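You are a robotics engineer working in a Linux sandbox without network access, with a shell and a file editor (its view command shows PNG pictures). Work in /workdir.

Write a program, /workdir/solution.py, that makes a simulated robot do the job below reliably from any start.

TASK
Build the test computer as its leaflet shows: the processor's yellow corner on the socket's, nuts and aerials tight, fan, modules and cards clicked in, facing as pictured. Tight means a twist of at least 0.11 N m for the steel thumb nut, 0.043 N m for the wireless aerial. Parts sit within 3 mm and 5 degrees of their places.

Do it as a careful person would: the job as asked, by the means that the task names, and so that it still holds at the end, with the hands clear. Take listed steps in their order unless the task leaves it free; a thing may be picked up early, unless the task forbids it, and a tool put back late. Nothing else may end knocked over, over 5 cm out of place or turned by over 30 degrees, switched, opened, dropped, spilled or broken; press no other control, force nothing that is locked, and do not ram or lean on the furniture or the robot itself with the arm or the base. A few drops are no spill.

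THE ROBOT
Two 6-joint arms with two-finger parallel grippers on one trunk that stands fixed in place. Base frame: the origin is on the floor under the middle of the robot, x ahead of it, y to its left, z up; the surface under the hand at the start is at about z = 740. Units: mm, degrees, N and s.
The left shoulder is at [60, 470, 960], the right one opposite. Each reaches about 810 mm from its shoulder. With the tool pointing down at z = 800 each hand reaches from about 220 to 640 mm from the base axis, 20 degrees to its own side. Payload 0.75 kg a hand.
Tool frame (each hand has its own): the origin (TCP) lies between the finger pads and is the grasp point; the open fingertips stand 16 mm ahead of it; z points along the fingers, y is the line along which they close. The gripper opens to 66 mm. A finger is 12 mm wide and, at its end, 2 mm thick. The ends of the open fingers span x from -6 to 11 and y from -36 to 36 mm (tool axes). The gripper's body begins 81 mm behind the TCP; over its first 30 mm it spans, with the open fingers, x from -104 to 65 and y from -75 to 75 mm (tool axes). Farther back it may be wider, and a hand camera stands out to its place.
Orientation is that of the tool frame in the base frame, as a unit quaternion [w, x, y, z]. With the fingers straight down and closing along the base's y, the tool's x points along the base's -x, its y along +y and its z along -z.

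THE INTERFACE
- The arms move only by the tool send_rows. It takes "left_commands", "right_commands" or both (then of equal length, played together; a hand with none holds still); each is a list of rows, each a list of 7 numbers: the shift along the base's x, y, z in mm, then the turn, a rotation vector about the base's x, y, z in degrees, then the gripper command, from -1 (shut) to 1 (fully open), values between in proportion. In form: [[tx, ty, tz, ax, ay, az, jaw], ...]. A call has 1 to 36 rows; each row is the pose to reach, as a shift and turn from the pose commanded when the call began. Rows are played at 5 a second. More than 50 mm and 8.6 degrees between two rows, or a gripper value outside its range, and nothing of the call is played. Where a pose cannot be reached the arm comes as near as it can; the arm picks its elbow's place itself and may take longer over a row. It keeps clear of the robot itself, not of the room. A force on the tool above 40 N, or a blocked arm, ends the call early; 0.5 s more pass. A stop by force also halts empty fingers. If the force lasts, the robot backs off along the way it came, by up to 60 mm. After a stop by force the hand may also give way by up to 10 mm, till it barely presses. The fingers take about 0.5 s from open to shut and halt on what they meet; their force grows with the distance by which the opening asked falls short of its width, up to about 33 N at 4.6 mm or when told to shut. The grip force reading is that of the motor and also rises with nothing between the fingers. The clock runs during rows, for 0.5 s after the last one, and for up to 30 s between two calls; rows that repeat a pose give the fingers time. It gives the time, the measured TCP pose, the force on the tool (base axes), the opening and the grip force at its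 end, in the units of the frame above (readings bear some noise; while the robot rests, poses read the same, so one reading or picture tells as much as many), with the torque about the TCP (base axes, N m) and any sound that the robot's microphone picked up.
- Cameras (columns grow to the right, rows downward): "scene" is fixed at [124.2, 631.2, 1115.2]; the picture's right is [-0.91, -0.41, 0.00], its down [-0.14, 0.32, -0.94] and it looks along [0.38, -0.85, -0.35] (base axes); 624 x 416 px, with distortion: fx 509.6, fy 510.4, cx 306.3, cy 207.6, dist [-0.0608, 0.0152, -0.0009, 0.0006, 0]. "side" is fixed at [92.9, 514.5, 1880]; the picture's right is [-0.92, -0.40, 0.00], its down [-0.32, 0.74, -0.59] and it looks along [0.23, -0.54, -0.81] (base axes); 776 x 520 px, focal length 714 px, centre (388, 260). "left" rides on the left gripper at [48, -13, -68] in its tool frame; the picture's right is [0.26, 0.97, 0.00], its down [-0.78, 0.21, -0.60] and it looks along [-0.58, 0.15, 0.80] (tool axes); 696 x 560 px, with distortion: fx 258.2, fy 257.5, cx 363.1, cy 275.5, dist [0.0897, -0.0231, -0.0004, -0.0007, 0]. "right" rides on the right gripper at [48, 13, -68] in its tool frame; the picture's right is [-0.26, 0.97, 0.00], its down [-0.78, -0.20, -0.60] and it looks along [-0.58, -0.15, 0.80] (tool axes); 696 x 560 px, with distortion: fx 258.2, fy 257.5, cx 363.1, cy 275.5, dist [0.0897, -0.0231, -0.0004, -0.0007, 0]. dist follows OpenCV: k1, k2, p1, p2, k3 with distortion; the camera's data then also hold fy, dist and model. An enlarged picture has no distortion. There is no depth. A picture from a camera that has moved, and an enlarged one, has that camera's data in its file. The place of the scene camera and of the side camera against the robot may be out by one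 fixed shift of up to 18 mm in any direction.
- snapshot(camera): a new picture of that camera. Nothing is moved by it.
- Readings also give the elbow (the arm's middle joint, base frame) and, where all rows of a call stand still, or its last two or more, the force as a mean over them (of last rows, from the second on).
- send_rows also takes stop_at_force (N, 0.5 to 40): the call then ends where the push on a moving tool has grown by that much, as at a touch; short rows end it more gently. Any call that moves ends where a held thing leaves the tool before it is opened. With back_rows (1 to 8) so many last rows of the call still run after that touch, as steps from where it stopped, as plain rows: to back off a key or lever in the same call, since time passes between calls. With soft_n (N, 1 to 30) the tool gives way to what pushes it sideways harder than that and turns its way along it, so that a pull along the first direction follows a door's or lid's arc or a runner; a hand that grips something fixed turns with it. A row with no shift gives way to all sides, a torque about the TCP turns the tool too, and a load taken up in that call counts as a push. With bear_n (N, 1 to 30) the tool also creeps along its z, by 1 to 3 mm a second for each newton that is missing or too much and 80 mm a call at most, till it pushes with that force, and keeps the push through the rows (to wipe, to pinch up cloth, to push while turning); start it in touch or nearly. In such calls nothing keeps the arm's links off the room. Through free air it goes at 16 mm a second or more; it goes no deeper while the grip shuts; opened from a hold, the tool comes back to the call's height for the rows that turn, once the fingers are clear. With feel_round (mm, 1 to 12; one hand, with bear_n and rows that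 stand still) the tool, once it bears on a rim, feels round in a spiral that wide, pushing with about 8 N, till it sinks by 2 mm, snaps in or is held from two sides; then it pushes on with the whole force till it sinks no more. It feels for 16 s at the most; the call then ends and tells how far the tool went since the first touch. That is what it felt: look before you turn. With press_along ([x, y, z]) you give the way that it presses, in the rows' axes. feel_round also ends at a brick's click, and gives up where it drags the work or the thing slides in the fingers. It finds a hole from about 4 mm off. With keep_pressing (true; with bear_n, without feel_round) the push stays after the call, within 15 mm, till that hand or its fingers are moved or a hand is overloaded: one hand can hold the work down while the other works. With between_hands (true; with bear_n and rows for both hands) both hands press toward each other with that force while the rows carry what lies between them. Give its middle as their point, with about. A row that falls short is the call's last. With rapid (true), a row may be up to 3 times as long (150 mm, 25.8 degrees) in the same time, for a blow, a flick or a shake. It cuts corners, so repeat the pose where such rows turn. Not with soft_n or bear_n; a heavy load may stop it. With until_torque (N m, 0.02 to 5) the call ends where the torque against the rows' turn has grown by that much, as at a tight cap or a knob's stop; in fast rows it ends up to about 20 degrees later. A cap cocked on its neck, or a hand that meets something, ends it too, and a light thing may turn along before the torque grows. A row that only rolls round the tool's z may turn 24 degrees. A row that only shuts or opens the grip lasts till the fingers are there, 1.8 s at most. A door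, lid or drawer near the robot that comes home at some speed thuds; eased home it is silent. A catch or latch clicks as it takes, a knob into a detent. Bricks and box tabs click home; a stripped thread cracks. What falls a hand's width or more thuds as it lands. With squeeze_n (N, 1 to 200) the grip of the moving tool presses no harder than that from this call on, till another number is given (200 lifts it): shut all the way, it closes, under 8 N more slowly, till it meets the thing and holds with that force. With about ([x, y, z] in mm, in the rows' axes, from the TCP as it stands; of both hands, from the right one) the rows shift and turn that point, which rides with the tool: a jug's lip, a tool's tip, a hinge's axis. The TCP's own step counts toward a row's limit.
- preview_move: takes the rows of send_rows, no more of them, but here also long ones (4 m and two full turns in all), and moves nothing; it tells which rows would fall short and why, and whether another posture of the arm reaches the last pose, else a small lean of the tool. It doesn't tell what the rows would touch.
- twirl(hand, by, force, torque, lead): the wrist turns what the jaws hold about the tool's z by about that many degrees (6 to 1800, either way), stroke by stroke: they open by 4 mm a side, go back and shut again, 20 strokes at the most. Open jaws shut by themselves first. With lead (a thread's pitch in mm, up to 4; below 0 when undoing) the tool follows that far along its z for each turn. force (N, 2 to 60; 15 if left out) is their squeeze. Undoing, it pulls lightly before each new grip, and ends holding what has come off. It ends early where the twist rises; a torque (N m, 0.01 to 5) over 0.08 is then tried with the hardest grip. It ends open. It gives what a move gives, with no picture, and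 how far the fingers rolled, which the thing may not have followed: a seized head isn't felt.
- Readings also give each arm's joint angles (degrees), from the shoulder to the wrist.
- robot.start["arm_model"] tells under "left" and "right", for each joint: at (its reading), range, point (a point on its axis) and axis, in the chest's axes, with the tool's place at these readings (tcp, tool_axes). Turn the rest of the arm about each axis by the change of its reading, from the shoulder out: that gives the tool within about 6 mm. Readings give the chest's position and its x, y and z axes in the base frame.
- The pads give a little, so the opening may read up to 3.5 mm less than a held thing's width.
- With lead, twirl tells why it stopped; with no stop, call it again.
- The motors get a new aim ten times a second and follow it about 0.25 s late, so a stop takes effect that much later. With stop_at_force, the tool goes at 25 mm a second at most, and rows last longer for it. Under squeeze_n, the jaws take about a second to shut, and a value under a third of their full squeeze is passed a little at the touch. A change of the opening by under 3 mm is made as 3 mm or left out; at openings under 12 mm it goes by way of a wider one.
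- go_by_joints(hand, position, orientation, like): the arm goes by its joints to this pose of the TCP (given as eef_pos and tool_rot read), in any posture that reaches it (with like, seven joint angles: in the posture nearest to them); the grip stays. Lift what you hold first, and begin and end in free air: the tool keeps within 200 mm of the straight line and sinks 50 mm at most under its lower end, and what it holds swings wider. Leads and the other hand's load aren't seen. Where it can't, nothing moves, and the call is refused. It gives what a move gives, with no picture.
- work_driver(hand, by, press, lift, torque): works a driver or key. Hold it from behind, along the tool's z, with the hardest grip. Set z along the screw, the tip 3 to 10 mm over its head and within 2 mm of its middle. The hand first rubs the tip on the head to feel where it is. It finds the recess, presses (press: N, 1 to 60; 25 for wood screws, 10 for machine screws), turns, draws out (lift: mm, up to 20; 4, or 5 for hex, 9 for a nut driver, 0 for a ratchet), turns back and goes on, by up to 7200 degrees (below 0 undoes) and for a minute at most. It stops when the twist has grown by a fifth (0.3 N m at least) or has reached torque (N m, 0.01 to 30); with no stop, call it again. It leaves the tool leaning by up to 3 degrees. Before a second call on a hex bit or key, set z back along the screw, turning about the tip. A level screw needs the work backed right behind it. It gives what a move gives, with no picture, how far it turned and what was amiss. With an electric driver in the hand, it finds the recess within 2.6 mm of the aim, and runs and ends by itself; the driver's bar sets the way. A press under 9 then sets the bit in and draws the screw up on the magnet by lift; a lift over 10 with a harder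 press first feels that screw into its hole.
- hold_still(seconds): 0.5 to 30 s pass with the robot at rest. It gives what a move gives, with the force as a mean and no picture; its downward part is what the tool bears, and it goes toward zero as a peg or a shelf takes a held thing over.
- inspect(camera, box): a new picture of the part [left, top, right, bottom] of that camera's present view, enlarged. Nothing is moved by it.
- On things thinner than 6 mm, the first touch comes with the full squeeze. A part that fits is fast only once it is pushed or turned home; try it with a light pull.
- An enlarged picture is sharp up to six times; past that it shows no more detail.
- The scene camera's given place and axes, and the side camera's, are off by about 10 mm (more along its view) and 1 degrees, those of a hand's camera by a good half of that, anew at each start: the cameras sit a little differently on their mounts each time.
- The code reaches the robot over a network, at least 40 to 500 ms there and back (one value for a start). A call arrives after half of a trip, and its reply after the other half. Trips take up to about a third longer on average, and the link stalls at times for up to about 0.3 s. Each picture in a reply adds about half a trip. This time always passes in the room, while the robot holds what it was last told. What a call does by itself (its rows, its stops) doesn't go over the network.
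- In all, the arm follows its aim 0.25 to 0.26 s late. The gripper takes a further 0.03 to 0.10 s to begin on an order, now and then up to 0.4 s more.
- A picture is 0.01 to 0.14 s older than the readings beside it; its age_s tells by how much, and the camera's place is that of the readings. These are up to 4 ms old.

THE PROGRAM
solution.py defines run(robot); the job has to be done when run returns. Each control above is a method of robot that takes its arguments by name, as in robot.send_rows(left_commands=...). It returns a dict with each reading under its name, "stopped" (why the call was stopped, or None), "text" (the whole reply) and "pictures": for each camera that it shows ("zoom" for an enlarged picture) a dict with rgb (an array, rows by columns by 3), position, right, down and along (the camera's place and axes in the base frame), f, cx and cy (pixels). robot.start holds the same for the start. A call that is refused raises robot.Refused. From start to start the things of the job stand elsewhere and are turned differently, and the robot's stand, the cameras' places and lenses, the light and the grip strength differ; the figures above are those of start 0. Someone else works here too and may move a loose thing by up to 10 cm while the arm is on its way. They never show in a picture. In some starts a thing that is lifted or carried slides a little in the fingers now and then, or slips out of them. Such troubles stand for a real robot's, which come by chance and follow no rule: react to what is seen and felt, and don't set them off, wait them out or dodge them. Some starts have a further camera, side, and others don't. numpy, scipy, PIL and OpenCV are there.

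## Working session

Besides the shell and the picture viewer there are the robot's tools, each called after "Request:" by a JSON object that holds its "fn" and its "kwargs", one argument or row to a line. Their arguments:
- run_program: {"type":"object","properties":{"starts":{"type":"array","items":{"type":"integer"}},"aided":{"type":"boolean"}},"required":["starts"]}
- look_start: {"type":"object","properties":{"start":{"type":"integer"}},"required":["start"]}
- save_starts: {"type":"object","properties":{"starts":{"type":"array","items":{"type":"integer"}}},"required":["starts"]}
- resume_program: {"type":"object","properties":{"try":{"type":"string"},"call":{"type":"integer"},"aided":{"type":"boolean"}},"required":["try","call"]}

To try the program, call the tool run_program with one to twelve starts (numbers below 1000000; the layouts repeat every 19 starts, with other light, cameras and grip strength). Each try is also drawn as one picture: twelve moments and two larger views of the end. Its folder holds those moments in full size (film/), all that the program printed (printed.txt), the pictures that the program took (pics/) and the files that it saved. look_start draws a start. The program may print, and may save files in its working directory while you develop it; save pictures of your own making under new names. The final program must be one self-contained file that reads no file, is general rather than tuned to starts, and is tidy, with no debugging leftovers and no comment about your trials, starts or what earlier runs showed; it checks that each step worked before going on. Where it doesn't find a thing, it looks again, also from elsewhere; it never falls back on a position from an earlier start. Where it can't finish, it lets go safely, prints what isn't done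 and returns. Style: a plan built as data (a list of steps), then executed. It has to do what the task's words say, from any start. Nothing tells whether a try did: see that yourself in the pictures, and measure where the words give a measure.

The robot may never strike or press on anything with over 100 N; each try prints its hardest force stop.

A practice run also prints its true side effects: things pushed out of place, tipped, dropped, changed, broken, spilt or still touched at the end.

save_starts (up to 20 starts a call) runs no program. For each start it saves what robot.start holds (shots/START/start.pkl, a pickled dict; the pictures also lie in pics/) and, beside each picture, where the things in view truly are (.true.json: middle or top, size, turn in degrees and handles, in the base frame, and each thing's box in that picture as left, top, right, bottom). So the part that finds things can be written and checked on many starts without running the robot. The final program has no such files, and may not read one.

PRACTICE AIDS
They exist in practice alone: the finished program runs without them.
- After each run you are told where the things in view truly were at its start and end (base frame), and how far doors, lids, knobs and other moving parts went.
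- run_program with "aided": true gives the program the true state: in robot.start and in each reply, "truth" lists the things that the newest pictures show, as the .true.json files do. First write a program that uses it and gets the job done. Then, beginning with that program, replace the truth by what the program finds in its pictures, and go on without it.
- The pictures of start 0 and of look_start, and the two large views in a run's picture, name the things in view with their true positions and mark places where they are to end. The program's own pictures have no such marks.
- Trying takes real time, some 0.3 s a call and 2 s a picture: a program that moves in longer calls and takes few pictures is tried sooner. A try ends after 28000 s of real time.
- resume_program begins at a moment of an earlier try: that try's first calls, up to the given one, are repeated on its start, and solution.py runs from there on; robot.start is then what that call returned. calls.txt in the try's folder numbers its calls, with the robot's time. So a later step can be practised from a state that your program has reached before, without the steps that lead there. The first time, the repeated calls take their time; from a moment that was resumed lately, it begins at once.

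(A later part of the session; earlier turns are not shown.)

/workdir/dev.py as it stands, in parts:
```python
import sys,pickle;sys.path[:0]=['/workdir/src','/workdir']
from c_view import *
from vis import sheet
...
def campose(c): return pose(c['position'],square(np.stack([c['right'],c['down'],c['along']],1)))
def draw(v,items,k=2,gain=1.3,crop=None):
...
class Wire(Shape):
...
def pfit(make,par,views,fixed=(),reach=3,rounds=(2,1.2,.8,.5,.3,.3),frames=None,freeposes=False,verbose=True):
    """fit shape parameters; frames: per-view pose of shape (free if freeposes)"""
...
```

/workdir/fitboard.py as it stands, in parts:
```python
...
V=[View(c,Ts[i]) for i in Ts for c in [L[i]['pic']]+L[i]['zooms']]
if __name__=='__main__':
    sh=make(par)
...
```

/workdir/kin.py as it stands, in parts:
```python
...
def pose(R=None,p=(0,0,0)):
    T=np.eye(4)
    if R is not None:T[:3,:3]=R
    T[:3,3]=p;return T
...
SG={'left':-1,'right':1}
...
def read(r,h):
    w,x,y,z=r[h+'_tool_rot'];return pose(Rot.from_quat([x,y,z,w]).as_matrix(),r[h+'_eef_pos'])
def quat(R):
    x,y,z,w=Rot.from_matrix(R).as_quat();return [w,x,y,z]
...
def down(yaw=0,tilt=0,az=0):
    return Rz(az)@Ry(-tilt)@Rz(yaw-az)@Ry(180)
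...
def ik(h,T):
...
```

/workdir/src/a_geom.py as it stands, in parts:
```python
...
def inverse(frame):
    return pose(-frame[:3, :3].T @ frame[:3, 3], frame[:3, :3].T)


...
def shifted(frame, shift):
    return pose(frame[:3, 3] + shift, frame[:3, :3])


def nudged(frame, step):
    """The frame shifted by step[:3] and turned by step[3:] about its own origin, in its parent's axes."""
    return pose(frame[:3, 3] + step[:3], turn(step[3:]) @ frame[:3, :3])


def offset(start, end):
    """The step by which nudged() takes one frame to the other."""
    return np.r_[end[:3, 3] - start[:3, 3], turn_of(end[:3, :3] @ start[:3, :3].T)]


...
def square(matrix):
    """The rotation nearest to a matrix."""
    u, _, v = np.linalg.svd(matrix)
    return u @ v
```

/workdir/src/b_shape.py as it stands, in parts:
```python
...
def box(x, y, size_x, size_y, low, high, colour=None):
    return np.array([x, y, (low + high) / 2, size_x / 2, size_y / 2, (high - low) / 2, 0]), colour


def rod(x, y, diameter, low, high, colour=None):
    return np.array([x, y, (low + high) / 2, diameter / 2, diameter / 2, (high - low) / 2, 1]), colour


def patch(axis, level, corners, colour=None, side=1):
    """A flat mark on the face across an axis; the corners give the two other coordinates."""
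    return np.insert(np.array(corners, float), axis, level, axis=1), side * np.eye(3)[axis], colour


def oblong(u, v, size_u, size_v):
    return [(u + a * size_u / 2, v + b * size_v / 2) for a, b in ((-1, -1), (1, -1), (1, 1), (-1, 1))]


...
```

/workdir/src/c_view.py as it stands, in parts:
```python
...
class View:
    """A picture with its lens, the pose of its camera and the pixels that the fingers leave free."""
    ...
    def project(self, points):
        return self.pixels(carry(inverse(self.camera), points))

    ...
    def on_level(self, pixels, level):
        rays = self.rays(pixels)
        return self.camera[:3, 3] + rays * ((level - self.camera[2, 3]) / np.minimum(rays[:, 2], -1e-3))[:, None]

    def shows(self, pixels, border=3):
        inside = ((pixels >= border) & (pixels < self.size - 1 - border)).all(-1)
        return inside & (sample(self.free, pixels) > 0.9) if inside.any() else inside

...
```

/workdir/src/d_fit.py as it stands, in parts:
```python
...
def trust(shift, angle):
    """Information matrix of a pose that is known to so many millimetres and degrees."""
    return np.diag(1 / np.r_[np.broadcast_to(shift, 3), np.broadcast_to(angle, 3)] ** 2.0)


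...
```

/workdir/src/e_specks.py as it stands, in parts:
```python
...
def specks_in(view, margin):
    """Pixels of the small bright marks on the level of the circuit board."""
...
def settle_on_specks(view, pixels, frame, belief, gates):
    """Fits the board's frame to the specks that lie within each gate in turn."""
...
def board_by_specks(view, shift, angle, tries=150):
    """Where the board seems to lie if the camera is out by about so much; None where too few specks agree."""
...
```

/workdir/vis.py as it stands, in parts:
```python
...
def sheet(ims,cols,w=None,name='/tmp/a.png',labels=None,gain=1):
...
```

```bash
cd /workdir; cat > solution.py <<'E'
import sys,pickle,time;sys.path.insert(0,'/workdir')
from dev import *
import kin, e_specks as E
E.SPECKS=pickle.load(open('/workdir/data/ts2.pkl','rb'))[1]
def run(robot):
    st=0 if abs(robot.start['left_eef_pos'][0]-348.8)<1 else 9
    h,o=('right','left') if st==0 else ('left','right');org=np.array([440,-120 if st==0 else 80,740.])
    log=[];S=kin.SG[h]
    def go(h,T):
        try: r=robot.go_by_joints(hand=h,position=list(T[:3,3]),orientation=kin.quat(T[:3,:3]))
        except robot.Refused as e: return None
        return robot.hold_still(seconds=0.6)
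    go(o,pose([300,-450*kin.SG[o],1050],kin.down()))
    F=dict(sock=(38,37,26,45),r0=(-25,-32,28,20),r1=(100,-32,28,20),R0=(-25,107,28,20),R1=(100,107,28,20),g0=(-58,8,30,20),g1=(-58,92,30,20),s=(-100,76,30,25),o=(-4,-86,28,25),y=(68,-86,30,38),t0=(-24,37,42,25),t1=(99,37,42,25),a0=(-85,-124,36,25),a1=(80,-124,36,25),c0=(-115,-140,15,25),c1=(-115,140,15,25),c2=(115,-140,15,25),c3=(115,140,15,25))
    for tilt,az in ((0,0),(30,-55),(30,55),(45,0),(0,150*S)):
        for n,f in F.items():
            c=org+f[:3];az0=np.degrees(np.arctan2(c[1]+S*470,c[0]-60))
            R=kin.down(az0+az,tilt,az0+az);d=175 if tilt else 150
            T=pose(c-R@[15,0,d],R)
            if not kin.ik(h,T) or T[0,3]>540: continue
            r=go(h,T)
            if not r: continue
            p=robot.snapshot(camera=h)['pictures'][h]
            v=View(p,shifted(campose(p),-org));s=E.board_by_specks(v,12,3,40)
            if s: v.camera=inverse(s[0])@v.camera
            u=v.project(np.array(f[:3],float));w=58
            b=[int(x) for x in (u[0]-w,u[1]-.8*w,u[0]+w,u[1]+.8*w)]
            if b[1]<0:b[3]-=b[1];b[1]=0
            z=robot.inspect(camera=h,box=b)['pictures']['zoom']
            log.append(dict(h=h,n=n,r={k:v for k,v in r.items() if k!='pictures'},pic=p,zooms=[z],cam=v.camera if s else None,ns=s[1] if s else 0,org=org))
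    pickle.dump(log,open(f'/workdir/data/feat{st}.pkl','wb'))
    # fingers against the wall, and each hand seen by the other
    log=[]
    for a in ('left','right'):
        go(a,pose([400,-300*kin.SG[a],1150],kin.down(0,70,0)))
        for j in (1,0.3,-0.4,-1,1):
            r=robot.send_rows(**{a+'_commands':[[0,0,0,0,0,0,j]]*5})
            log.append(dict(h=a,r=r,pic=robot.snapshot(camera=a)['pictures'][a],zooms=[robot.inspect(camera=a,box=[250,150,510,360])['pictures']['zoom']]))
    pickle.dump(log,open(f'/workdir/data/fing{st}.pkl','wb'));log=[]
    go(o,pose([330,-100*kin.SG[o],1130],kin.down(90*kin.SG[o],80,90*kin.SG[o])@ry(25)))
    for yaw in range(-90,271,45):
        r=go(h,pose([380,-190*S,1040],kin.down(yaw)))
        if r: log.append(dict(h=h,r=r,pic=robot.snapshot(camera=o)['pictures'][o]))
    pickle.dump(log,open(f'/workdir/data/hand{st}.pkl','wb'))
E
```

```text
(no output)
```

Request:
{"fn": "run_program", "kwargs": {
  "starts": [0,9]
}}

```text
start 0: the program ran to its end; ended at 296 s after 365 calls; force stops 0; side effects: none; picture: runs/009_start0/film.png
truly, at the start (base frame, mm): processor middle [320.0, 80.0, 765.0], turned -90.0 degrees; copper heat sink middle [299.0, 169.0, 767.0], turned -71.0 degrees; steel thumb nut middle [542.0, 106.0, 759.0], turned -170.0 degrees; steel thumb nut middle [590.0, -116.0, 748.0], turned -131.0 degrees; cooler fan middle [400.0, 80.0, 759.0], turned -90.0 degrees; red memory stick middle [495.0, -305.0, 773.0], turned -90.0 degrees; red memory stick middle [495.0, -350.0, 773.0], turned -90.0 degrees; yellow power module middle [528.0, -475.0, 756.0], turned -90.0 degrees; orange drive module middle [450.0, -415.0, 778.0], turned -90.0 degrees; graphics card middle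 [334.0, -472.0, 760.0], turned 162.0 degrees; blue sound card middle [315.0, -372.0, 780.0], turned -90.0 degrees; wireless aerial middle [540.0, 200.0, 803.0], turned -90.0 degrees; wireless aerial middle [485.0, 145.0, 803.0], turned -90.0 degrees; test bench mainboard middle [440.0, -120.0, 774.0], turned -90.0 degrees; computer parts board middle [425.0, -120.0, 751.0], turned -90.0 degrees; test computer leaflet middle [751.0, -116.0, 873.0], turned -99.0 degrees
truly, at the end (base frame, mm): processor middle [320.0, 80.0, 765.0], turned -90.0 degrees; copper heat sink middle [299.0, 169.0, 767.0], turned -71.0 degrees; steel thumb nut middle [542.0, 106.0, 759.0], turned -170.0 degrees; steel thumb nut middle [590.0, -116.0, 748.0], turned -131.0 degrees; cooler fan middle [400.0, 80.0, 759.0], turned -90.0 degrees; red memory stick middle [495.0, -305.0, 773.0], turned -90.0 degrees; red memory stick middle [495.0, -350.0, 773.0], turned -90.0 degrees; yellow power module middle [528.0, -475.0, 756.0], turned -90.0 degrees; orange drive module middle [450.0, -415.0, 778.0], turned -90.0 degrees; graphics card middle [334.0, -472.0, 760.0], turned 162.0 degrees; blue sound card middle [315.0, -372.0, 780.0], turned -90.0 degrees; wireless aerial middle [540.0, 200.0, 803.0], turned -90.0 degrees; wireless aerial middle [485.0, 145.0, 803.0], turned -90.0 degrees; test bench mainboard middle [440.0, -120.0, 774.0], turned -90.0 degrees; computer parts board middle [425.0, -120.0, 751.0], turned -90.0 degrees; test computer leaflet middle [751.0, -116.0, 873.0], turned -99.0 degrees

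start 9: the program ran to its end; ended at 279 s after 329 calls; force stops 0; side effects: none; picture: runs/009_start9/film.png
truly, at the start (base frame, mm): processor middle [320.0, 280.0, 765.0], turned -90.0 degrees; copper heat sink middle [419.0, 459.0, 763.0], turned -14.0 degrees; steel thumb nut middle [258.0, 341.0, 747.0], turned -152.0 degrees; steel thumb nut middle [606.0, 294.0, 748.0], turned 167.0 degrees; cooler fan middle [558.0, 489.0, 747.0], turned -113.0 degrees; red memory stick middle [495.0, -105.0, 773.0], turned -90.0 degrees; red memory stick middle [495.0, -150.0, 773.0], turned -90.0 degrees; yellow power module middle [596.0, -202.0, 747.0], turned -1.0 degrees; orange drive module middle [450.0, -215.0, 778.0], turned -90.0 degrees; graphics card middle [563.0, -297.0, 755.0], turned -165.0 degrees; blue sound card middle [315.0, -172.0, 780.0], turned -90.0 degrees; wireless aerial middle [540.0, 400.0, 803.0], turned -90.0 degrees; wireless aerial middle [485.0, 345.0, 803.0], turned -90.0 degrees; test bench mainboard middle [440.0, 80.0, 774.0], turned -90.0 degrees; computer parts board middle [425.0, 80.0, 751.0], turned -90.0 degrees
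truly, at the end (base frame, mm): processor middle [320.0, 280.0, 765.0], turned -90.0 degrees; copper heat sink middle [419.0, 459.0, 763.0], turned -14.0 degrees; steel thumb nut middle [258.0, 341.0, 747.0], turned -152.0 degrees; steel thumb nut middle [606.0, 294.0, 748.0], turned 167.0 degrees; cooler fan middle [558.0, 489.0, 747.0], turned -113.0 degrees; red memory stick middle [495.0, -105.0, 773.0], turned -90.0 degrees; red memory stick middle [495.0, -150.0, 773.0], turned -90.0 degrees; yellow power module middle [596.0, -202.0, 747.0], turned -1.0 degrees; orange drive module middle [450.0, -215.0, 778.0], turned -90.0 degrees; graphics card middle [563.0, -297.0, 755.0], turned -165.0 degrees; blue sound card middle [315.0, -172.0, 780.0], turned -90.0 degrees; wireless aerial middle [540.0, 400.0, 803.0], turned -90.0 degrees; wireless aerial middle [485.0, 345.0, 803.0], turned -90.0 degrees; test bench mainboard middle [440.0, 80.0, 774.0], turned -90.0 degrees; computer parts board middle [425.0, 80.0, 751.0], turned -90.0 degrees; test computer leaflet middle [743.0, 85.0, 873.0], turned -94.0 degrees
```

```bash
cd /workdir; python3 - <<'E'
from dev import *
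L=pickle.load(open('data/feat0.pkl','rb'))+pickle.load(open('data/feat9.pkl','rb'))
import collections
d=collections.defaultdict(list)
for i,l in enumerate(L): d[l['n']].append((i,l['ns']))
print(dict(d))
H=pickle.load(open('data/hand0.pkl','rb'))
sheet([l['pic']['rgb'][::-1,::-1] for l in H[:6]],3,520,gain=1.8)
E
```

```text
{'r0': [(0, 53), (12, 44), (29, 58), (44, 31), (62, 81), (76, 89), (84, 73), (97, 46), (113, 44), (131, 66)], 'g0': [(1, 59), (16, 33), (32, 75), (48, 33), (65, 68), (78, 94), (87, 79), (101, 43), (117, 24), (134, 63)], 'g1': [(2, 87), (17, 34), (33, 56), (49, 57), (66, 77), (79, 69), (88, 47), (102, 48), (118, 12), (135, 59)], 's': [(3, 78), (18, 11), (34, 56), (50, 46), (67, 54), (80, 66), (89, 51), (103, 18), (119, 0), (136, 28)], 'o': [(4, 86), (19, 52), (35, 45), (51, 19), (68, 76), (90, 59), (104, 64), (120, 50)], 'y': [(5, 64), (20, 42), (36, 45), (52, 35), (69, 45), (91, 51), (105, 69), (121, 54)], 't0': [(6, 80), (21, 54), (37, 64), (53, 52), (70, 74), (81, 96), (92, 64), (106, 57), (122, 31), (137, 67)], 'a0': [(7, 35), (23, 30), (38, 19), (55, 0), (71, 56), (93, 30), (108, 19), (124, 35), (138, 66)], 'a1': [(8, 53), (24, 20), (39, 34), (56, 24), (72, 34), (125, 39)], 'c0': [(9, 15), (25, 17), (40, 11), (57, 0), (73, 15), (94, 18), (109, 0), (126, 13), (139, 39)], 'c1': [(10, 50), (26, 13), (41, 20), (58, 38), (74, 45), (82, 42), (95, 17), (110, 17), (127, 0), (140, 22)], 'sock': [(11, 66), (28, 63), (43, 69), (61, 63), (75, 90), (83, 60), (96, 65), (112, 29), (130, 70)], 'r1': [(13, 43), (30, 57), (45, 36), (63, 48), (98, 53), (114, 44)], 'R0': [(14, 51), (31, 49), (46, 58), (64, 72), (77, 76), (85, 35), (99, 37), (115, 16), (132, 66)], 'R1': [(15, 57), (47, 24), (86, 31), (100, 16), (116, 12), (133, 46)], 't1': [(22, 57), (54, 34), (107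, 29), (123, 29)], 'c2': [(27, 9), (42, 15), (59, 20), (128, 25)], 'c3': [(60, 17), (111, 0), (129, 0)]}
```

View /tmp/a.png

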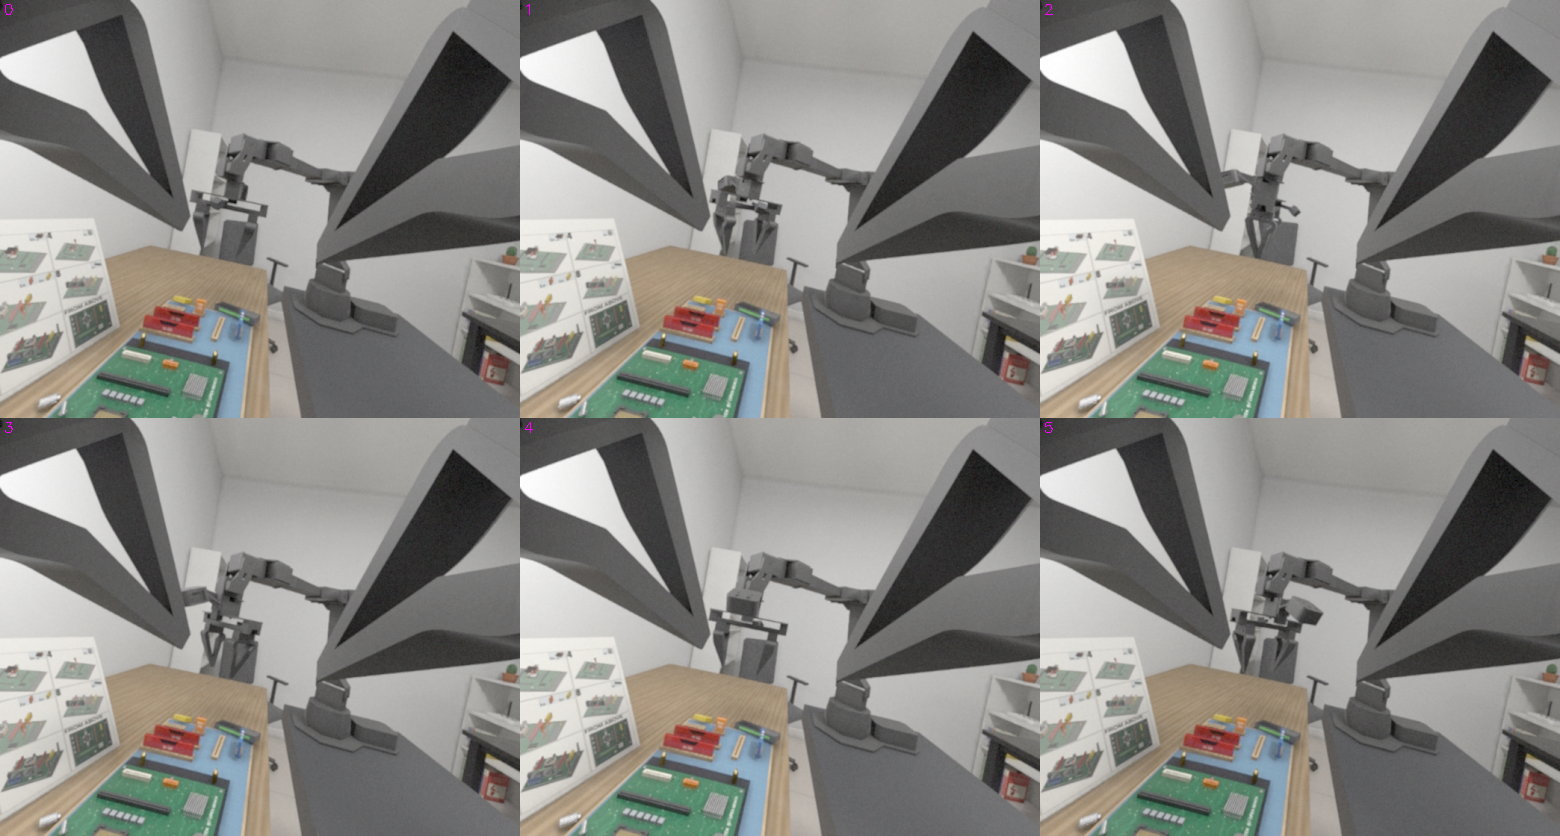

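```bash
cd /workdir; cat > remap.py <<'E'
from dev import *
import e_specks as E
E.SPECKS=pickle.load(open('data/ts2.pkl','rb'))[1]
L=[l for l in pickle.load(open('data/feat0.pkl','rb'))+pickle.load(open('data/feat9.pkl','rb')) if l['ns']>=12]
V=[View(l['pic'],l['cam']) for l in L]
for v in V: v.free[190:]=0
px=[E.specks_in(v,3) for v in V]
for it in range(12):
    P=np.vstack([v.on_level(p,22) for v,p in zip(V,px)]);W=np.concatenate([1/(((v.on_level(p,22)-v.camera[:3,3])**2).sum(1)/(v.camera[2,3]-22))**2 for v,p in zip(V,px)])
    t=cKDTree(P);used=np.zeros(len(P),bool);M=[];N=[]
    for j in np.argsort(-t.query_ball_point(P,.35,return_length=True)):
        if used[j]:continue
        nb=[k for k in t.query_ball_point(P[j],.55) if not used[k]]
        used[t.query_ball_point(P[j],2)]=True
        if len(nb)>=6:
            m=np.average(P[nb],0,W[nb]);seen=sum(v.shows(v.project(m[None]))[0] for v in V)
            if len(nb)>.35*seen and np.std(P[nb]-m)<.13: M.append(m);N.append(len(nb))
    E.SPECKS=np.array(M);n=[]
    for v,p in zip(V,px):
        X,k,_=E.settle_on_specks(v,p,np.eye(4),trust(20,5),(1,.6,.4,.4));v.camera=inverse(X)@v.camera;n.append(k)
print(len(M),np.mean(n),np.min(n),np.median(N))
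for l,v in zip(L,V): l['cam']=v.camera
pickle.dump((L,E.SPECKS),open('data/feat.pkl','wb'))
E
cat > armfit.py <<'E'
from dev import *
import kin
from scipy.optimize import least_squares
L,M=pickle.load(open('data/feat.pkl','rb'))
def chain(h,q):
    s=kin.SG[h];R=rz(s*q[0]);p=np.array([60,-s*470,960.]);A=[(p,s*R[:,2]),(p,R[:,1])]
    R=R@ry(q[1]);p=p+R@[60,0,300];A.append((p,R[:,1]));R=R@ry(q[2]);p=p+R@[0,0,300];A.append((p,s*R[:,2]));R=R@rz(s*q[3]);A.append((p,R[:,1]));R=R@ry(q[4]);A.append((p,s*R[:,2]));R=R@rz(s*q[5])
    return pose(p+R@[0,0,200],R),A
def grav(h,q):
    T,A=chain(h,q);w=A[3][0];e=A[2][0];s=A[0][0]
    m=[(.8,(s+e)/2,2),(.9,(e+w)/2,3),(.9,w+100*T[:3,2],6)]
    return np.array([sum(mass*9.81e-3*np.cross(c-A[j][0],[0,0,-1])@A[j][1] for mass,c,k in m if j<k) for j in range(6)])
for h in ('right','left'):
    D=[l for l in L if l['h']==h];Q=np.array([np.delete(l['r'][h+'_joint angles'],2) for l in D]);G=np.array([grav(h,q) for q in Q])
    Tr=[kin.read(l['r'],h) for l in D];C=[inverse(t)@campose(l['pic']) for t,l in zip(Tr,D)];print(h,len(D),np.mean([c[:3,3] for c in C],0),np.std([c[:3,3] for c in C],0),G.mean(0),G.std(0))
    C0=pose(np.mean([c[:3,3] for c in C],0),square(np.mean([c[:3,:3] for c in C],0)))
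    def res(x,mode,ret=False):
        out=[]
        for l,q,g in zip(D,Q,G):
            dq=x[:6]+(x[6:12]*g if 'g' in mode else 0)+(x[24:30]*(q-Q.mean(0))/100 if 's' in mode else 0)
            T=chain(h,q+dq)[0]@nudged(C0,x[12:18])
            if 'b' in mode:T=nudged(np.eye(4),x[18:24]*[1,1,1,.1,.1,0])@T
            out.append(offset(T,shifted(l['cam'],l['org'])))
        out=np.array(out)
        return out if ret else np.r_[(out*[1,1,1,4,4,4]).ravel(),x*.05]
    for mode in ('','g','gb','gbs'):
        r=least_squares(res,np.zeros(30),args=(mode,),loss='soft_l1');o=res(r.x,mode,True);print(mode,'rms',o.std(0));print('   off',r.x[:6],'g',r.x[6:12],'cam',r.x[12:18],'base',r.x[18:24],'s',r.x[24:])
        if mode=='gb':
            dq=[]
            for l,q,e in zip(D,Q,o):
                T,A=chain(h,q);c=(T@C0)[:3,3];J=np.array([np.r_[np.radians(np.cross(a,c-p)),a] for p,a in A]).T;dq.append(np.linalg.solve(J,e))
            print('   joint resid',np.std(dq,0));print(np.array(dq)[:14].T)
E
export OMP_NUM_THREADS=1; python3 remap.py; python3 armfit.py
```

```text
Traceback (most recent call last):
  File "/workdir/remap.py", line 20, in <module>
    X,k,_=E.settle_on_specks(v,p,np.eye(4),trust(20,5),(1,.6,.4,.4));v.camera=inverse(X)@v.camera;n.append(k)
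                                           ^^^^^
NameError: name 'trust' is not defined
Traceback (most recent call last):
  File "/workdir/armfit.py", line 4, in <module>
    L,M=pickle.load(open('data/feat.pkl','rb'))
                    ~~~~^^^^^^^^^^^^^^^^^^^^^^
FileNotFoundError: [Errno 2] No such file or directory: 'data/feat.pkl'
```

```bash
cd /workdir; sed -i 's/^from c_view import \*/from d_fit import */' dev.py; export OMP_NUM_THREADS=1; python3 remap.py; python3 armfit.py
```

```text
125 38.11450381679389 0 38.0
right 70 [ 47.34  12.55 -67.62] [0.34 0.37 0.2 ] [0.   7.21 3.69 0.01 0.13 0.  ] [0.   1.73 0.24 0.25 0.26 0.  ]
 rms [2.   2.63 1.81 0.25 0.53 0.21]
   off [ 0.57 -0.43  1.24 -1.03 -2.06 -1.76] g [ 0.  0.  0. -0.  0.  0.] cam [ 7.18 -1.19 -6.86  0.68 -0.08  0.15] base [0. 0. 0. 0. 0. 0.] s [0. 0. 0. 0. 0. 0.]
g rms [1.93 2.5  1.81 0.26 0.54 0.15]
   off [ 0.58 -0.72  3.4  -1.04 -1.97 -1.9 ] g [ 0.    0.04 -0.6   0.61  0.06 -0.  ] cam [ 6.9  -1.01 -6.58  0.7  -0.2   0.3 ] base [0. 0. 0. 0. 0. 0.] s [0. 0. 0. 0. 0. 0.]
gb rms [1.51 1.77 1.86 0.24 0.46 0.12]
   off [ 0.18  0.15  3.58 -0.97 -1.39 -2.16] g [-0.    0.04 -1.06 -0.29 -0.56  0.  ] cam [  5.77  -1.64 -10.16   0.51   0.09   0.15] base [-6.41 -2.08 -4.65 -0.25  0.09  0.  ] s [0. 0. 0. 0. 0. 0.]
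   joint resid [0.38 0.5  1.04 7.82 0.85 7.86]
[[ 0.05  0.08  0.13  0.21 -0.03 -0.08  0.09 -0.04 -0.14 -1.85  0.27 -0.    0.11 -0.12]
 [-0.05  0.08  1.17  0.4  -0.08  0.19  0.52 -0.42  0.1   1.26  1.53  0.27 -0.07  0.25]
 [ 0.06 -0.09 -2.23 -0.78  0.02 -0.44 -1.06  0.83 -0.38 -4.02 -3.09 -0.45  0.15 -0.37]
 [-0.04  0.05  0.05  0.03  0.02 -0.01  0.03  0.04 -0.13  2.43  0.03  0.1  -0.18  0.1 ]
 [-0.01  0.14  1.23  0.4  -0.09  0.2   0.63 -0.83  0.26  5.8   1.66  0.24 -0.15  0.27]
 [ 0.07  0.11  0.18  0.29 -0.06 -0.11  0.06 -0.35 -0.02 -2.44  0.25 -0.19  0.21 -0.29]]
gbs rms [1.39 1.22 1.82 0.23 0.47 0.17]
   off [ 0.19 -0.09 -0.61 -0.94 -1.24 -2.29] g [-0.    0.04  0.1  -1.19  0.26  0.  ] cam [ 5.61 -1.38 -6.9   0.51  0.06  0.29] base [-3.81 -0.19 -3.01  0.6  -1.09 -0.  ] s [ 1.1   1.45  2.14 -1.61  1.21 -0.04]
left 61 [ 47.83 -12.55 -68.12] [0.56 0.6  0.28] [0.   7.3  3.71 0.01 0.14 0.  ] [0.   1.75 0.25 0.26 0.27 0.  ]
 rms [1.9  2.03 1.22 0.2  0.14 0.13]
   off [-0.87  0.65 -0.46  0.97  1.66 -2.37] g [-0.  0. -0. -0.  0. -0.] cam [ 9.58  2.04 -2.58  0.22 -0.26 -1.28] base [0. 0. 0. 0. 0. 0.] s [0. 0. 0. 0. 0. 0.]
g rms [1.63 1.52 0.84 0.24 0.19 0.12]
   off [-0.87  0.56  3.11  0.96  1.69 -2.32] g [-0.    0.03 -0.99  0.11 -0.05  0.  ] cam [ 9.42  1.98 -2.78  0.21 -0.3  -1.21] base [0. 0. 0. 0. 0. 0.] s [0. 0. 0. 0. 0. 0.]
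gb rms [1.33 1.3  0.7  0.14 0.16 0.11]
   off [-0.2  -0.48  3.82  1.01  1.91 -1.61] g [-0.    0.08 -1.1  -0.21 -0.33  0.  ] cam [ 8.84  1.23 -5.24 -0.03 -0.19 -1.09] base [ 4.54  5.23 -5.96  1.39  0.8   0.  ] s [0. 0. 0. 0. 0. 0.]
   joint resid [ 0.26  0.38  0.76 24.24  0.45 24.27]
[[-0.18  0.06 -0.21  0.07 -0.16  0.07 -0.01 -0.12 -0.23 -0.04 -0.34 -0.32 -0.04 -0.39]
 [ 0.78  0.51 -0.15  0.11 -0.    0.28  0.13 -0.35  0.08  0.05 -0.17  0.31 -0.06 -0.09]
 [-1.63 -1.19  0.23 -0.22 -0.05 -0.3  -0.33  0.52 -0.24 -0.05  0.18 -0.62  0.08  0.15]
 [ 0.01 -0.09  0.01  0.    0.08 -0.18 -0.05  0.    0.01 -0.05  0.12 -0.05  0.12  0.19]
 [ 0.98  0.63 -0.15  0.17  0.16  0.47  0.37 -0.49  0.24  0.13 -0.06  0.55 -0.11 -0.05]
 [-0.15  0.08 -0.16  0.06 -0.17  0.25 -0.03  0.01 -0.05  0.05 -0.37  0.01 -0.19 -0.51]]
gbs rms [1.01 0.71 0.62 0.12 0.13 0.17]
   off [-0.25 -0.45  0.31  0.98  2.04 -1.32] g [-0.    0.06 -0.13 -0.66  0.26 -0.  ] cam [ 8.83  1.53 -1.91 -0.03 -0.23 -0.77] base [ 6.42  2.14 -3.3  -0.02 -0.16 -0.  ] s [ 1.41  1.4   1.79 -1.    1.03  0.05]
```

```bash
cd /workdir; python3 - <<'E'
s=open('armfit.py').read()
i=s.index("for h in ('right','left'):")
open('armlib.py','w').write(s[:i].replace("L,M=pickle.load(open('data/feat.pkl','rb'))\n",""))
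E
cat > armfit.py <<'E'
from armlib import *
import e_specks as E
L,M=pickle.load(open('data/feat.pkl','rb'));E.SPECKS=M
ok=[]
for l in L:
    v=View(l['pic'],l['cam']);v.free[190:]=0;l['ns']=E.settle_on_specks(v,E.specks_in(v,3),np.eye(4),trust(20,5),(.4,))[1]
L=[l for l in L if l['ns']>=20]
for h in ('right','left'):
    s=kin.SG[h]
    C0=pose([48,13*s,-68],square(np.array([[-.26*s,.97,0],[-.78,-.205*s,-.6],[-.58,-.15*s,.8]]).T))
    D=[l for l in L if l['h']==h];Q0=np.array([np.delete(l['r'][h+'_joint angles'],2) for l in D])
    C=[inverse(chain(h,q)[0])@campose(l['pic']) for q,l in zip(Q0,D)];print(h,len(D),np.mean([offset(C0,c) for c in C],0),np.std([offset(C0,c) for c in C],0))
    C0=pose(np.mean([c[:3,3] for c in C],0),square(np.mean([c[:3,:3] for c in C],0)));print(np.round(C0,4).tolist())
    Q=Q0;G=np.array([grav(h,q) for q in Q]);F=np.array([l['r'][h+'_mean force'] for l in D])
    def res(x,mode,ret=False):
        out=[]
        for l,q,g,c in zip(D,Q,G,C):
            dq=x[:6]+(x[6:12]*g if 'g' in mode else 0)+(x[24:30]*(q-Q.mean(0))/100 if 's' in mode else 0)
            T=chain(h,q+dq)[0]@nudged(c,x[12:18])
            if 'b' in mode:T=nudged(np.eye(4),x[18:24]*[1,1,1,.1,.1,0])@T
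            out.append(offset(T,pose((l['cam'][:3,3]-[0,0,22])*(1+x[30]/100)+[0,0,22]+l['org'],l['cam'][:3,:3])))
        out=np.array(out)
        return out if ret else np.r_[(out*[1,1,1,4,4,4]).ravel(),x*.05]
    for mode in ('','g','gb','gbs'):
        r=least_squares(res,np.zeros(31),args=(mode,),loss='soft_l1');o=res(r.x,mode,True);print(mode,'rms',o.std(0),'scale',r.x[30]);print('   off',r.x[:6],'g',r.x[6:12],'cam',r.x[12:18],'base',r.x[18:24],'s',r.x[24:30])
        if mode=='gb': print('corr with force',np.corrcoef(o.T,F.T)[:6,6:].T)
E
export OMP_NUM_THREADS=1;  python3 armfit.py
```

```text
right 59 [-0.65 -0.35 -0.09  0.05  0.07  0.11] [0.32 0.22 0.32 0.04 0.04 0.05]
[[-0.2578, -0.7749, -0.5772, 47.3532], [0.9662, -0.2066, -0.1542, 12.6493], [0.0003, -0.5974, 0.8019, -68.0934], [0.0, 0.0, 0.0, 1.0]]
 rms [1.09 1.11 0.39 0.09 0.14 0.2 ] scale -1.8785323585743563
   off [ 0.53 -0.37  1.33 -1.01 -2.22 -6.67] g [-0. -0. -0. -0. -0. -0.] cam [ 5.25  2.95 -3.03  0.66 -0.    4.97] base [0. 0. 0. 0. 0. 0.] s [0. 0. 0. 0. 0. 0.]
g rms [0.84 0.98 0.35 0.12 0.23 0.13] scale -1.9852071569928498
   off [ 0.54 -0.09  0.58 -1.05 -2.23 -7.84] g [-0.   -0.04  0.21  0.83  0.39  0.  ] cam [ 4.33  3.9  -2.76  0.7  -0.2   6.17] base [-0.  0.  0.  0.  0.  0.] s [0. 0. 0. 0. 0. 0.]
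gb rms [0.52 0.45 0.24 0.05 0.08 0.04] scale -1.8810459068548189
   off [ 0.21 -0.22  0.56 -0.97 -1.56 -6.33] g [ 0.   -0.   -0.03 -0.15 -0.12  0.  ] cam [ 3.65  2.02 -7.57  0.52  0.12  4.31] base [-3.45  0.06 -8.1  -0.22  0.01  0.  ] s [0. 0. 0. 0. 0. 0.]
corr with force [[ 0.05  0.01  0.23 -0.21  0.08  0.07]
 [-0.08 -0.11  0.08 -0.19 -0.09  0.02]
 [-0.06  0.05 -0.06  0.03  0.01 -0.02]]
gbs rms [0.49 0.47 0.23 0.05 0.07 0.04] scale -2.0272871407012314
   off [ 0.21 -0.97  1.41 -0.96 -1.46 -6.56] g [-0.    0.07 -0.22 -0.48 -0.54  0.  ] cam [ 3.51  2.21 -8.07  0.52  0.12  4.55] base [-3.44  0.   -9.8  -0.54  0.34  0.  ] s [-0.03 -0.95 -0.54 -0.34 -0.63 -0.01]
left 48 [-0.25  0.36 -0.56  0.01  0.04 -0.08] [0.83 0.82 0.45 0.08 0.07 0.05]
[[0.2573, -0.7747, -0.5776, 47.7482], [0.9663, 0.2069, 0.153, -12.6366], [0.001, -0.5976, 0.8018, -68.5608], [0.0, 0.0, 0.0, 1.0]]
 rms [1.11 1.49 1.5  0.12 0.1  0.11] scale -1.5387323825110368
   off [ -0.76   0.95  -0.77   0.87   1.69 -57.74] g [ 0. -0. -0.  0. -0.  0.] cam [-24.12 -40.     0.14   0.05  -0.29 -56.72] base [-0.  0.  0.  0.  0.  0.] s [0. 0. 0. 0. 0. 0.]
g rms [0.89 1.35 0.85 0.21 0.13 0.11] scale -1.3172504415313186
   off [ -0.81   1.45   1.29   0.87   1.66 -22.26] g [-0.   -0.03 -0.6  -0.11  0.11  0.  ] cam [  1.86 -16.77  -1.21   0.15  -0.28 -21.2 ] base [0. 0. 0. 0. 0. 0.] s [0. 0. 0. 0. 0. 0.]
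gb rms [0.61 0.55 0.4  0.06 0.08 0.09] scale -1.9602729633601892
   off [-0.18 -0.09  0.38  0.97  1.91 -2.88] g [ 0.    0.01 -0.12 -0.26 -0.18 -0.  ] cam [ 7.77  0.21 -3.67 -0.01 -0.16 -2.37] base [ 8.34  2.83 -9.56  1.36 -0.15 -0.  ] s [0. 0. 0. 0. 0. 0.]
corr with force [[-0.11 -0.08 -0.17 -0.22 -0.05  0.35]
 [ 0.    0.06 -0.03  0.1  -0.04 -0.35]
 [ 0.19  0.24  0.3  -0.25  0.21 -0.48]]
gbs rms [0.6  0.54 0.4  0.06 0.07 0.09] scale -1.7327602653979832
   off [-0.18 -0.39  0.65  0.97  1.96 -2.51] g [-0.    0.04 -0.18 -0.56 -0.07  0.  ] cam [ 7.97  0.55 -3.46 -0.01 -0.16 -1.99] base [ 8.64  2.37 -9.26  1.15 -0.28  0.  ] s [ 0.27 -0.04  0.14 -0.45  0.13 -0.  ]
```

```bash
cd /workdir
python3 - <<'E'
from dev import *
L,M=pickle.load(open('data/feat.pkl','rb'));k=1/1.0225
for l in L: l['cam'][:3,3]=(l['cam'][:3,3]-[0,0,22])*k+[0,0,22]
M=(M-[0,0,22])*k+[0,0,22]
pickle.dump((L,M),open('data/featS.pkl','wb'))
import collections
d=collections.defaultdict(list)
for i,l in enumerate(L): d[l['n']].append(i)
I=[d['sock'][2],d['sock'][4],d['g0'][3],d['o'][2],d['s'][3],d['t0'][3],d['a0'][3],d['c1'][3],d['r0'][3]]
sheet([L[i]['zooms'][0]['rgb'][::-1,::-1] for i in I],3,500,labels=I,gain=1.6)
E
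```

```text
(no output)
```

View /tmp/a.png

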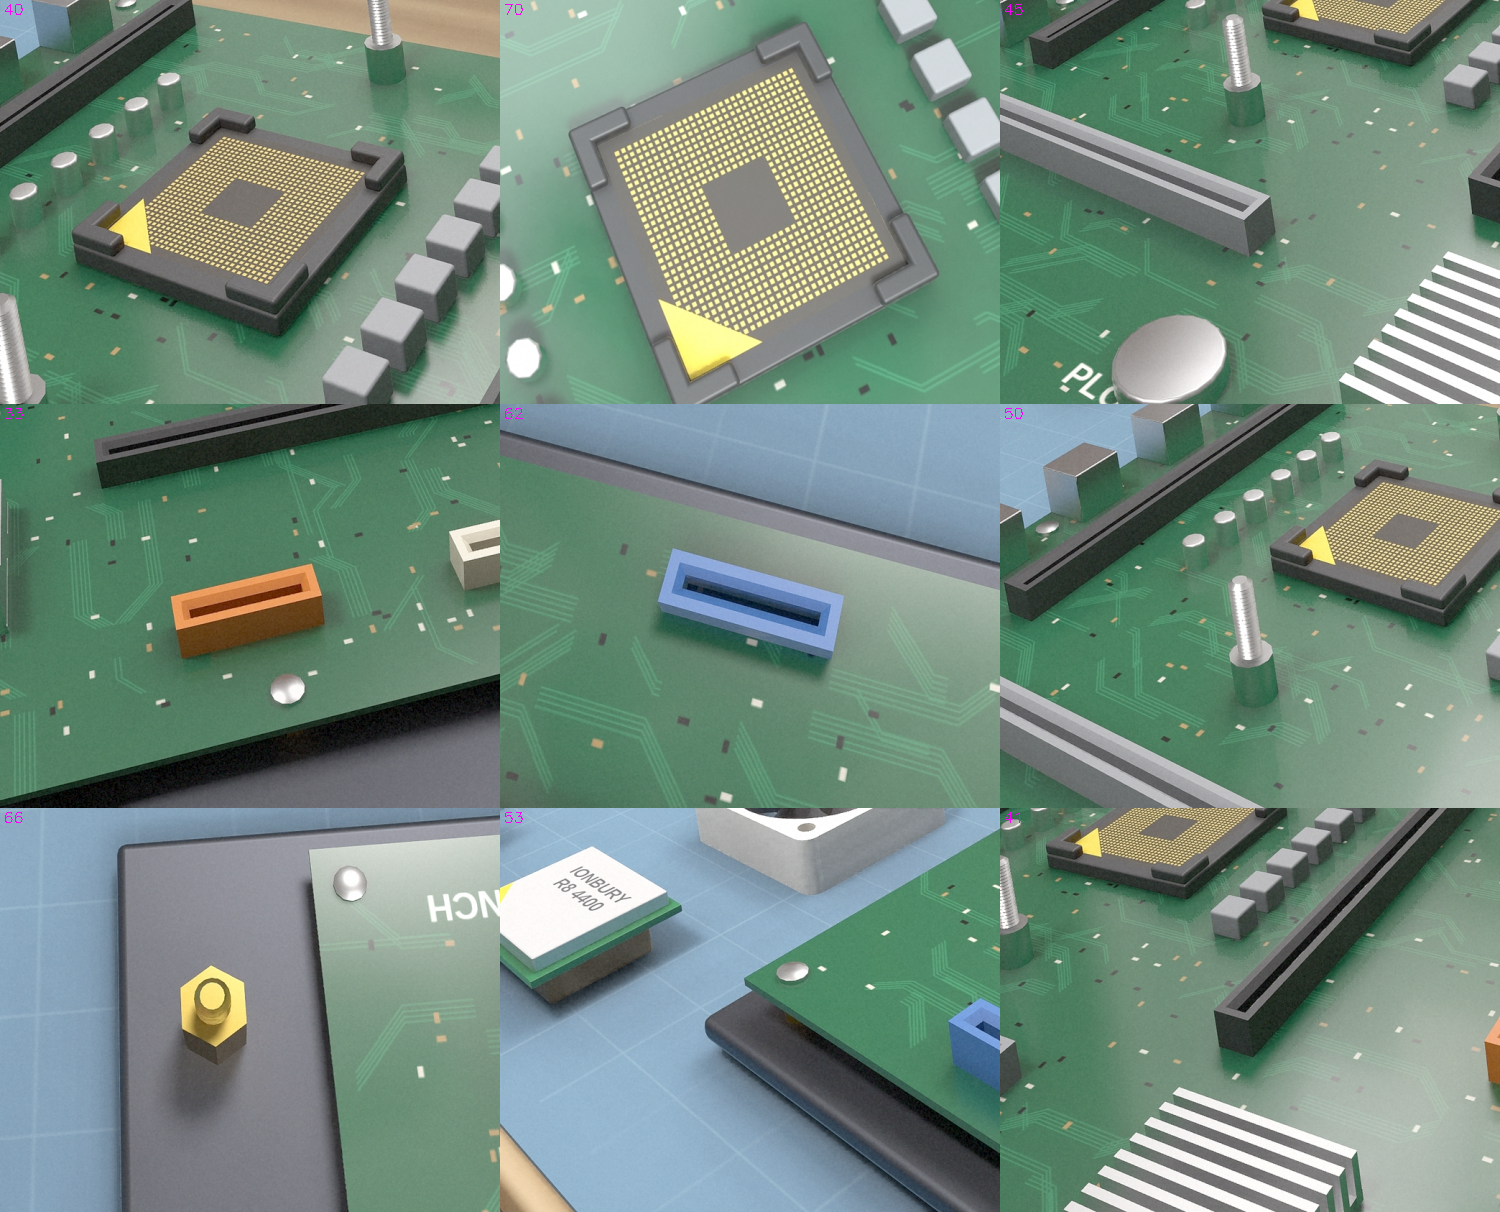

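```bash
cd /workdir; cat > fb3.py <<'E'
from dev import *
L,M=pickle.load(open('data/featS.pkl','rb'))
import e_specks as E;E.SPECKS=M
def good(l):
    v=View(l['pic'],l['cam']);v.free[190:]=0;return E.settle_on_specks(v,E.specks_in(v,3),np.eye(4),trust(20,5),(.4,))[1]>=14
L=[l for l in L if good(l)]
def VV(*names,base=False):
    out=[]
    for l in L:
        if l['n'] in names or not names:
            v=View(l['pic'] if base else l['zooms'][0],l['cam'])
            if base: v.free[190:]=0
            out.append(v)
    return out
R=(1.0,.7,.5,.35,.25,.15,.12)
def slot(ax):
    def mk(p):
        o=(lambda a,b:(a,b)) if ax==0 else (lambda a,b:(b,a))
        return Wire([box(p['x'],p['y'],*o(p['l'],p['w']),22,p['h'])],[patch(2,p['h'],oblong(p['x'],p['y'],*o(p['l']-p['m'],p['w']-p['m']))),patch(2,p['h']-p['c'],oblong(p['x'],p['y'],*o(p['gl'],p['gw']))) ][:1],spacing=1)
    return mk
if __name__=='__main__':
    for n,vs,ax,x,y,l,w,h in (('r',('r0','r1','sock'),0,36.7,-31.4,133,8.2,30),('R',('R0','R1'),0,36.8,104.5,133,8.2,30),('g',('g0','g1','t0'),1,-56.9,49,91.6,8.6,31),('s',('s',),1,-98.4,74.3,29.4,9,31),('o',('o',),0,-3.6,-84.5,28.8,10.5,30.5),('y',('y',),0,66.8,-84.3,54,10,31)):
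        print(n,end=' ');pfit(slot(ax),dict(x=x,y=y,l=l,w=w,h=h,m=3.2,c=1,gl=1,gw=1),VV(*vs),fixed=('c','gl','gw'),rounds=R)
    def sock(p):
        S=[box(p['x'],p['y'],p['s'],p['s'],22,p['h'])];e=(p['s']-p['t'])/2;f=(p['s']-p['l'])/2
        for a,b in itertools.product((-1,1),repeat=2): S+=[box(p['x']+a*e,p['y']+b*f,p['t'],p['l'],p['h'],p['H']),box(p['x']+a*f,p['y']+b*e,p['l'],p['t'],p['h'],p['H'])]
        return Wire(S,[patch(2,p['h'],[(p['x']-p['a'],p['y']+p['a']),(p['x']-p['a']+p['b'],p['y']+p['a']),(p['x']-p['a'],p['y']+p['a']-p['b'])])],spacing=1,rounding=.5)
    pfit(sock,dict(x=36.7,y=36.5,s=48,h=26,H=28.5,t=3.5,l=12,a=20,b=15),VV('sock','t0'),rounds=R)
    for x,v in ((-23.2,('t0','g0')),(96.8,('t1','r1','sock'))):
        pfit(lambda p:Wire([rod(p['x'],p['y'],p['D'],22,p['H']),rod(p['x'],p['y'],p['d'],p['H'],p['h']-1),rod(p['x'],p['y'],p['e'],p['h']-1,p['h'])],spacing=1),dict(x=x,y=36.5,D=9,H=32,d=5,h=49,e=3.5),VV(*v),rounds=(2,1.5)+R)
    for x,v in ((-83,'a0'),(78.5,'a1')):
        def mk(p):
            c=[(p['x']+p['D']/2*np.cos(np.radians(60*i)),p['y']+p['D']/2*np.sin(np.radians(60*i))) for i in range(6)]
            return Wire([rod(p['x'],p['y'],p['d'],p['H'],p['h']-1),rod(p['x'],p['y'],p['e'],p['h']-1,p['h'])],[patch(2,p['H'],c)],spacing=1)
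        best=[]
        for H in (30,33,36,39,42):
            p=dict(x=x,y=-122,D=13,H=H,d=6,h=H+8,e=4.5);pfit(mk,p,VV(v),rounds=(2,1.5)+R[:5])
    for ph in (9,12):
        pfit(lambda p:Wire([box(p['px'],p['py'],p['pl'],p['pw'],p['ph']-5,p['ph'])],spacing=3,rounding=1.5),dict(px=0,py=0,pl=240,pw=290,ph=ph),VV('c0','c1','c2','c3','a0','a1','s'),rounds=(2,1.5)+R[:5])
    pfit(lambda p:Wire([box(p['px'],p['py'],p['pl'],p['pw'],p['ph']-1.6,p['ph'])],spacing=3),dict(px=0.6,py=14.7,pl=225.6,pw=243.8,ph=22),VV('c0','c1','c2','c3','a0','a1','s','o','y','t1'),rounds=R)
    def misc(p):
        S=[box(p['hx'],p['hy'],p['hl'],p['hw'],22,p['hh']),rod(p['bax'],p['bay'],p['bad'],22,p['bah'])]
        for i in range(6): S+=[rod(p['kx']+(i-2.5)*12,p['ky'],p['kd'],22,p['kh']),box(p['kx']+(i-2.5)*12,p['qy'],p['qd'],p['qd'],22,p['qh'])]
        for i in range(4): S+=[box(p[f'u{i}'],p['uy'],p['ul'],p['uw'],22,p['uh'])]
        return Wire(S,spacing=2)
    pfit(misc,dict(hx=-68.4,hy=-53.9,hl=34,hw=34,hh=31,bax=-90.9,bay=-3.1,bad=19,bah=26,kx=36.8,ky=79.5,kd=6,kh=31,qy=-6.5,qd=8,qh=28,uy=130,ul=16,uw=15,uh=36,u0=-19,u1=14.2,u2=51,u3=86),VV(base=True)[::3],rounds=(2,1.5,1,.7,.5,.3))
E
export OMP_NUM_THREADS=1; time python3 fb3.py
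```

```text
r [0.21 0.63] x=36.36 y=-31.33 l=132.55 w=8.18 h=30.25 m=3.54
R [0.23 0.55] x=37.02 y=104.56 l=133.07 w=8.23 h=30.23 m=3.54
g [0.23 0.61] x=-57.21 y=49.00 l=92.05 w=8.14 h=30.50 m=3.36
s [0.24 0.44] x=-98.27 y=74.64 l=28.83 w=9.87 h=30.53 m=3.46
o [0.21 0.56] x=-3.66 y=-84.10 l=28.64 w=10.31 h=30.40 m=3.42
y [0.23 0.48] x=67.20 y=-84.21 l=54.60 w=9.86 h=30.36 m=3.33
[0.24 0.51] x=36.72 y=36.57 s=47.85 h=26.24 H=29.12 t=3.48 l=11.17 a=20.03 b=15.06
[0.24 0.54] x=-23.11 y=36.84 D=8.85 H=31.35 d=4.91 h=47.92 e=2.80
[0.36 0.43] x=96.74 y=36.48 D=8.86 H=31.26 d=4.94 h=48.12 e=2.51
[0.1  0.68] x=-83.09 y=-122.61 D=12.21 H=29.73 d=4.39 h=37.15 e=4.20
[0.09 0.76] x=-82.86 y=-122.51 D=12.42 H=32.21 d=4.35 h=40.55 e=4.75
[0.1  0.75] x=-82.87 y=-122.49 D=13.15 H=35.66 d=4.88 h=43.12 e=3.93
[0.13 0.81] x=-82.95 y=-122.93 D=12.18 H=39.21 d=5.28 h=46.54 e=4.73
[0.09 0.8 ] x=-82.92 y=-122.65 D=11.86 H=41.01 d=5.49 h=47.44 e=3.44
[0.08 0.7 ] x=78.40 y=-122.23 D=12.33 H=30.41 d=5.89 h=37.95 e=4.93
[0.09 0.73] x=78.17 y=-122.00 D=12.67 H=33.28 d=6.14 h=41.26 e=4.60
[0.09 0.71] x=78.47 y=-122.04 D=12.36 H=36.35 d=6.61 h=43.50 e=3.25
[0.07 0.82] x=79.08 y=-121.95 D=12.36 H=39.32 d=6.42 h=46.67 e=4.90
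[0.09 0.67] x=78.51 y=-122.16 D=12.47 H=42.26 d=7.19 h=49.83 e=3.53
[0.14 0.98] px=0.41 py=-0.36 pl=239.83 pw=290.18 ph=10.38
[0.16 0.87] px=0.11 py=-0.16 pl=239.06 pw=290.25 ph=12.77
[0.26 0.56] px=0.68 py=14.87 pl=225.54 pw=244.18 ph=22.23
[0.52 0.31] hx=-68.44 hy=-53.68 hl=34.02 hw=35.18 hh=30.99 bax=-91.19 bay=-3.08 bad=19.36 bah=25.58 kx=36.74 ky=79.38 kd=5.54 kh=28.70 qy=-6.52 qd=7.82 qh=27.62 uy=129.38 ul=15.99 uw=13.95 uh=35.69 u0=-18.94 u1=14.98 u2=51.05 u3=86.03
real	0m25.129s
user	0m22.956s
sys	0m2.242s
```

```bash
cd /workdir; python3 - <<'E'
s=open('fb3.py').read()
s=s.replace("l['zooms'][0],l['cam'])","l['zooms'][0],l['cam'] if base else l['cam']@inverse(campose(l['pic']))@campose(l['zooms'][0]))")
open('fb3.py','w').write(s)
E
cat > fb4.py <<'E'
from fb3 import *
print(np.std([offset(campose(l['pic']),campose(l['zooms'][0])) for l in L],0))
def mk(p):
    c=[(p['x']+p['D']/2*np.cos(np.radians(60*i)),p['y']+p['D']/2*np.sin(np.radians(60*i))) for i in range(6)]
    return Wire([rod(p['x'],p['y'],p['d'],p['H'],p['h']-1),rod(p['x'],p['y'],p['e'],p['h']-1,p['h'])],[patch(2,p['H'],c)],spacing=1)
p=dict(x=-83,y=-122.5,D=13,H=35,d=5,h=43,e=4)
V=VV('a0')[:6]
sheet([draw(v,[(mk(p),np.eye(4))],1.5,crop=3.2,gain=1.7) for v in V],3,420)
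E
python3 fb4.py
```

```text
[0.05 0.04 0.04 0.01 0.01 0.02]
```

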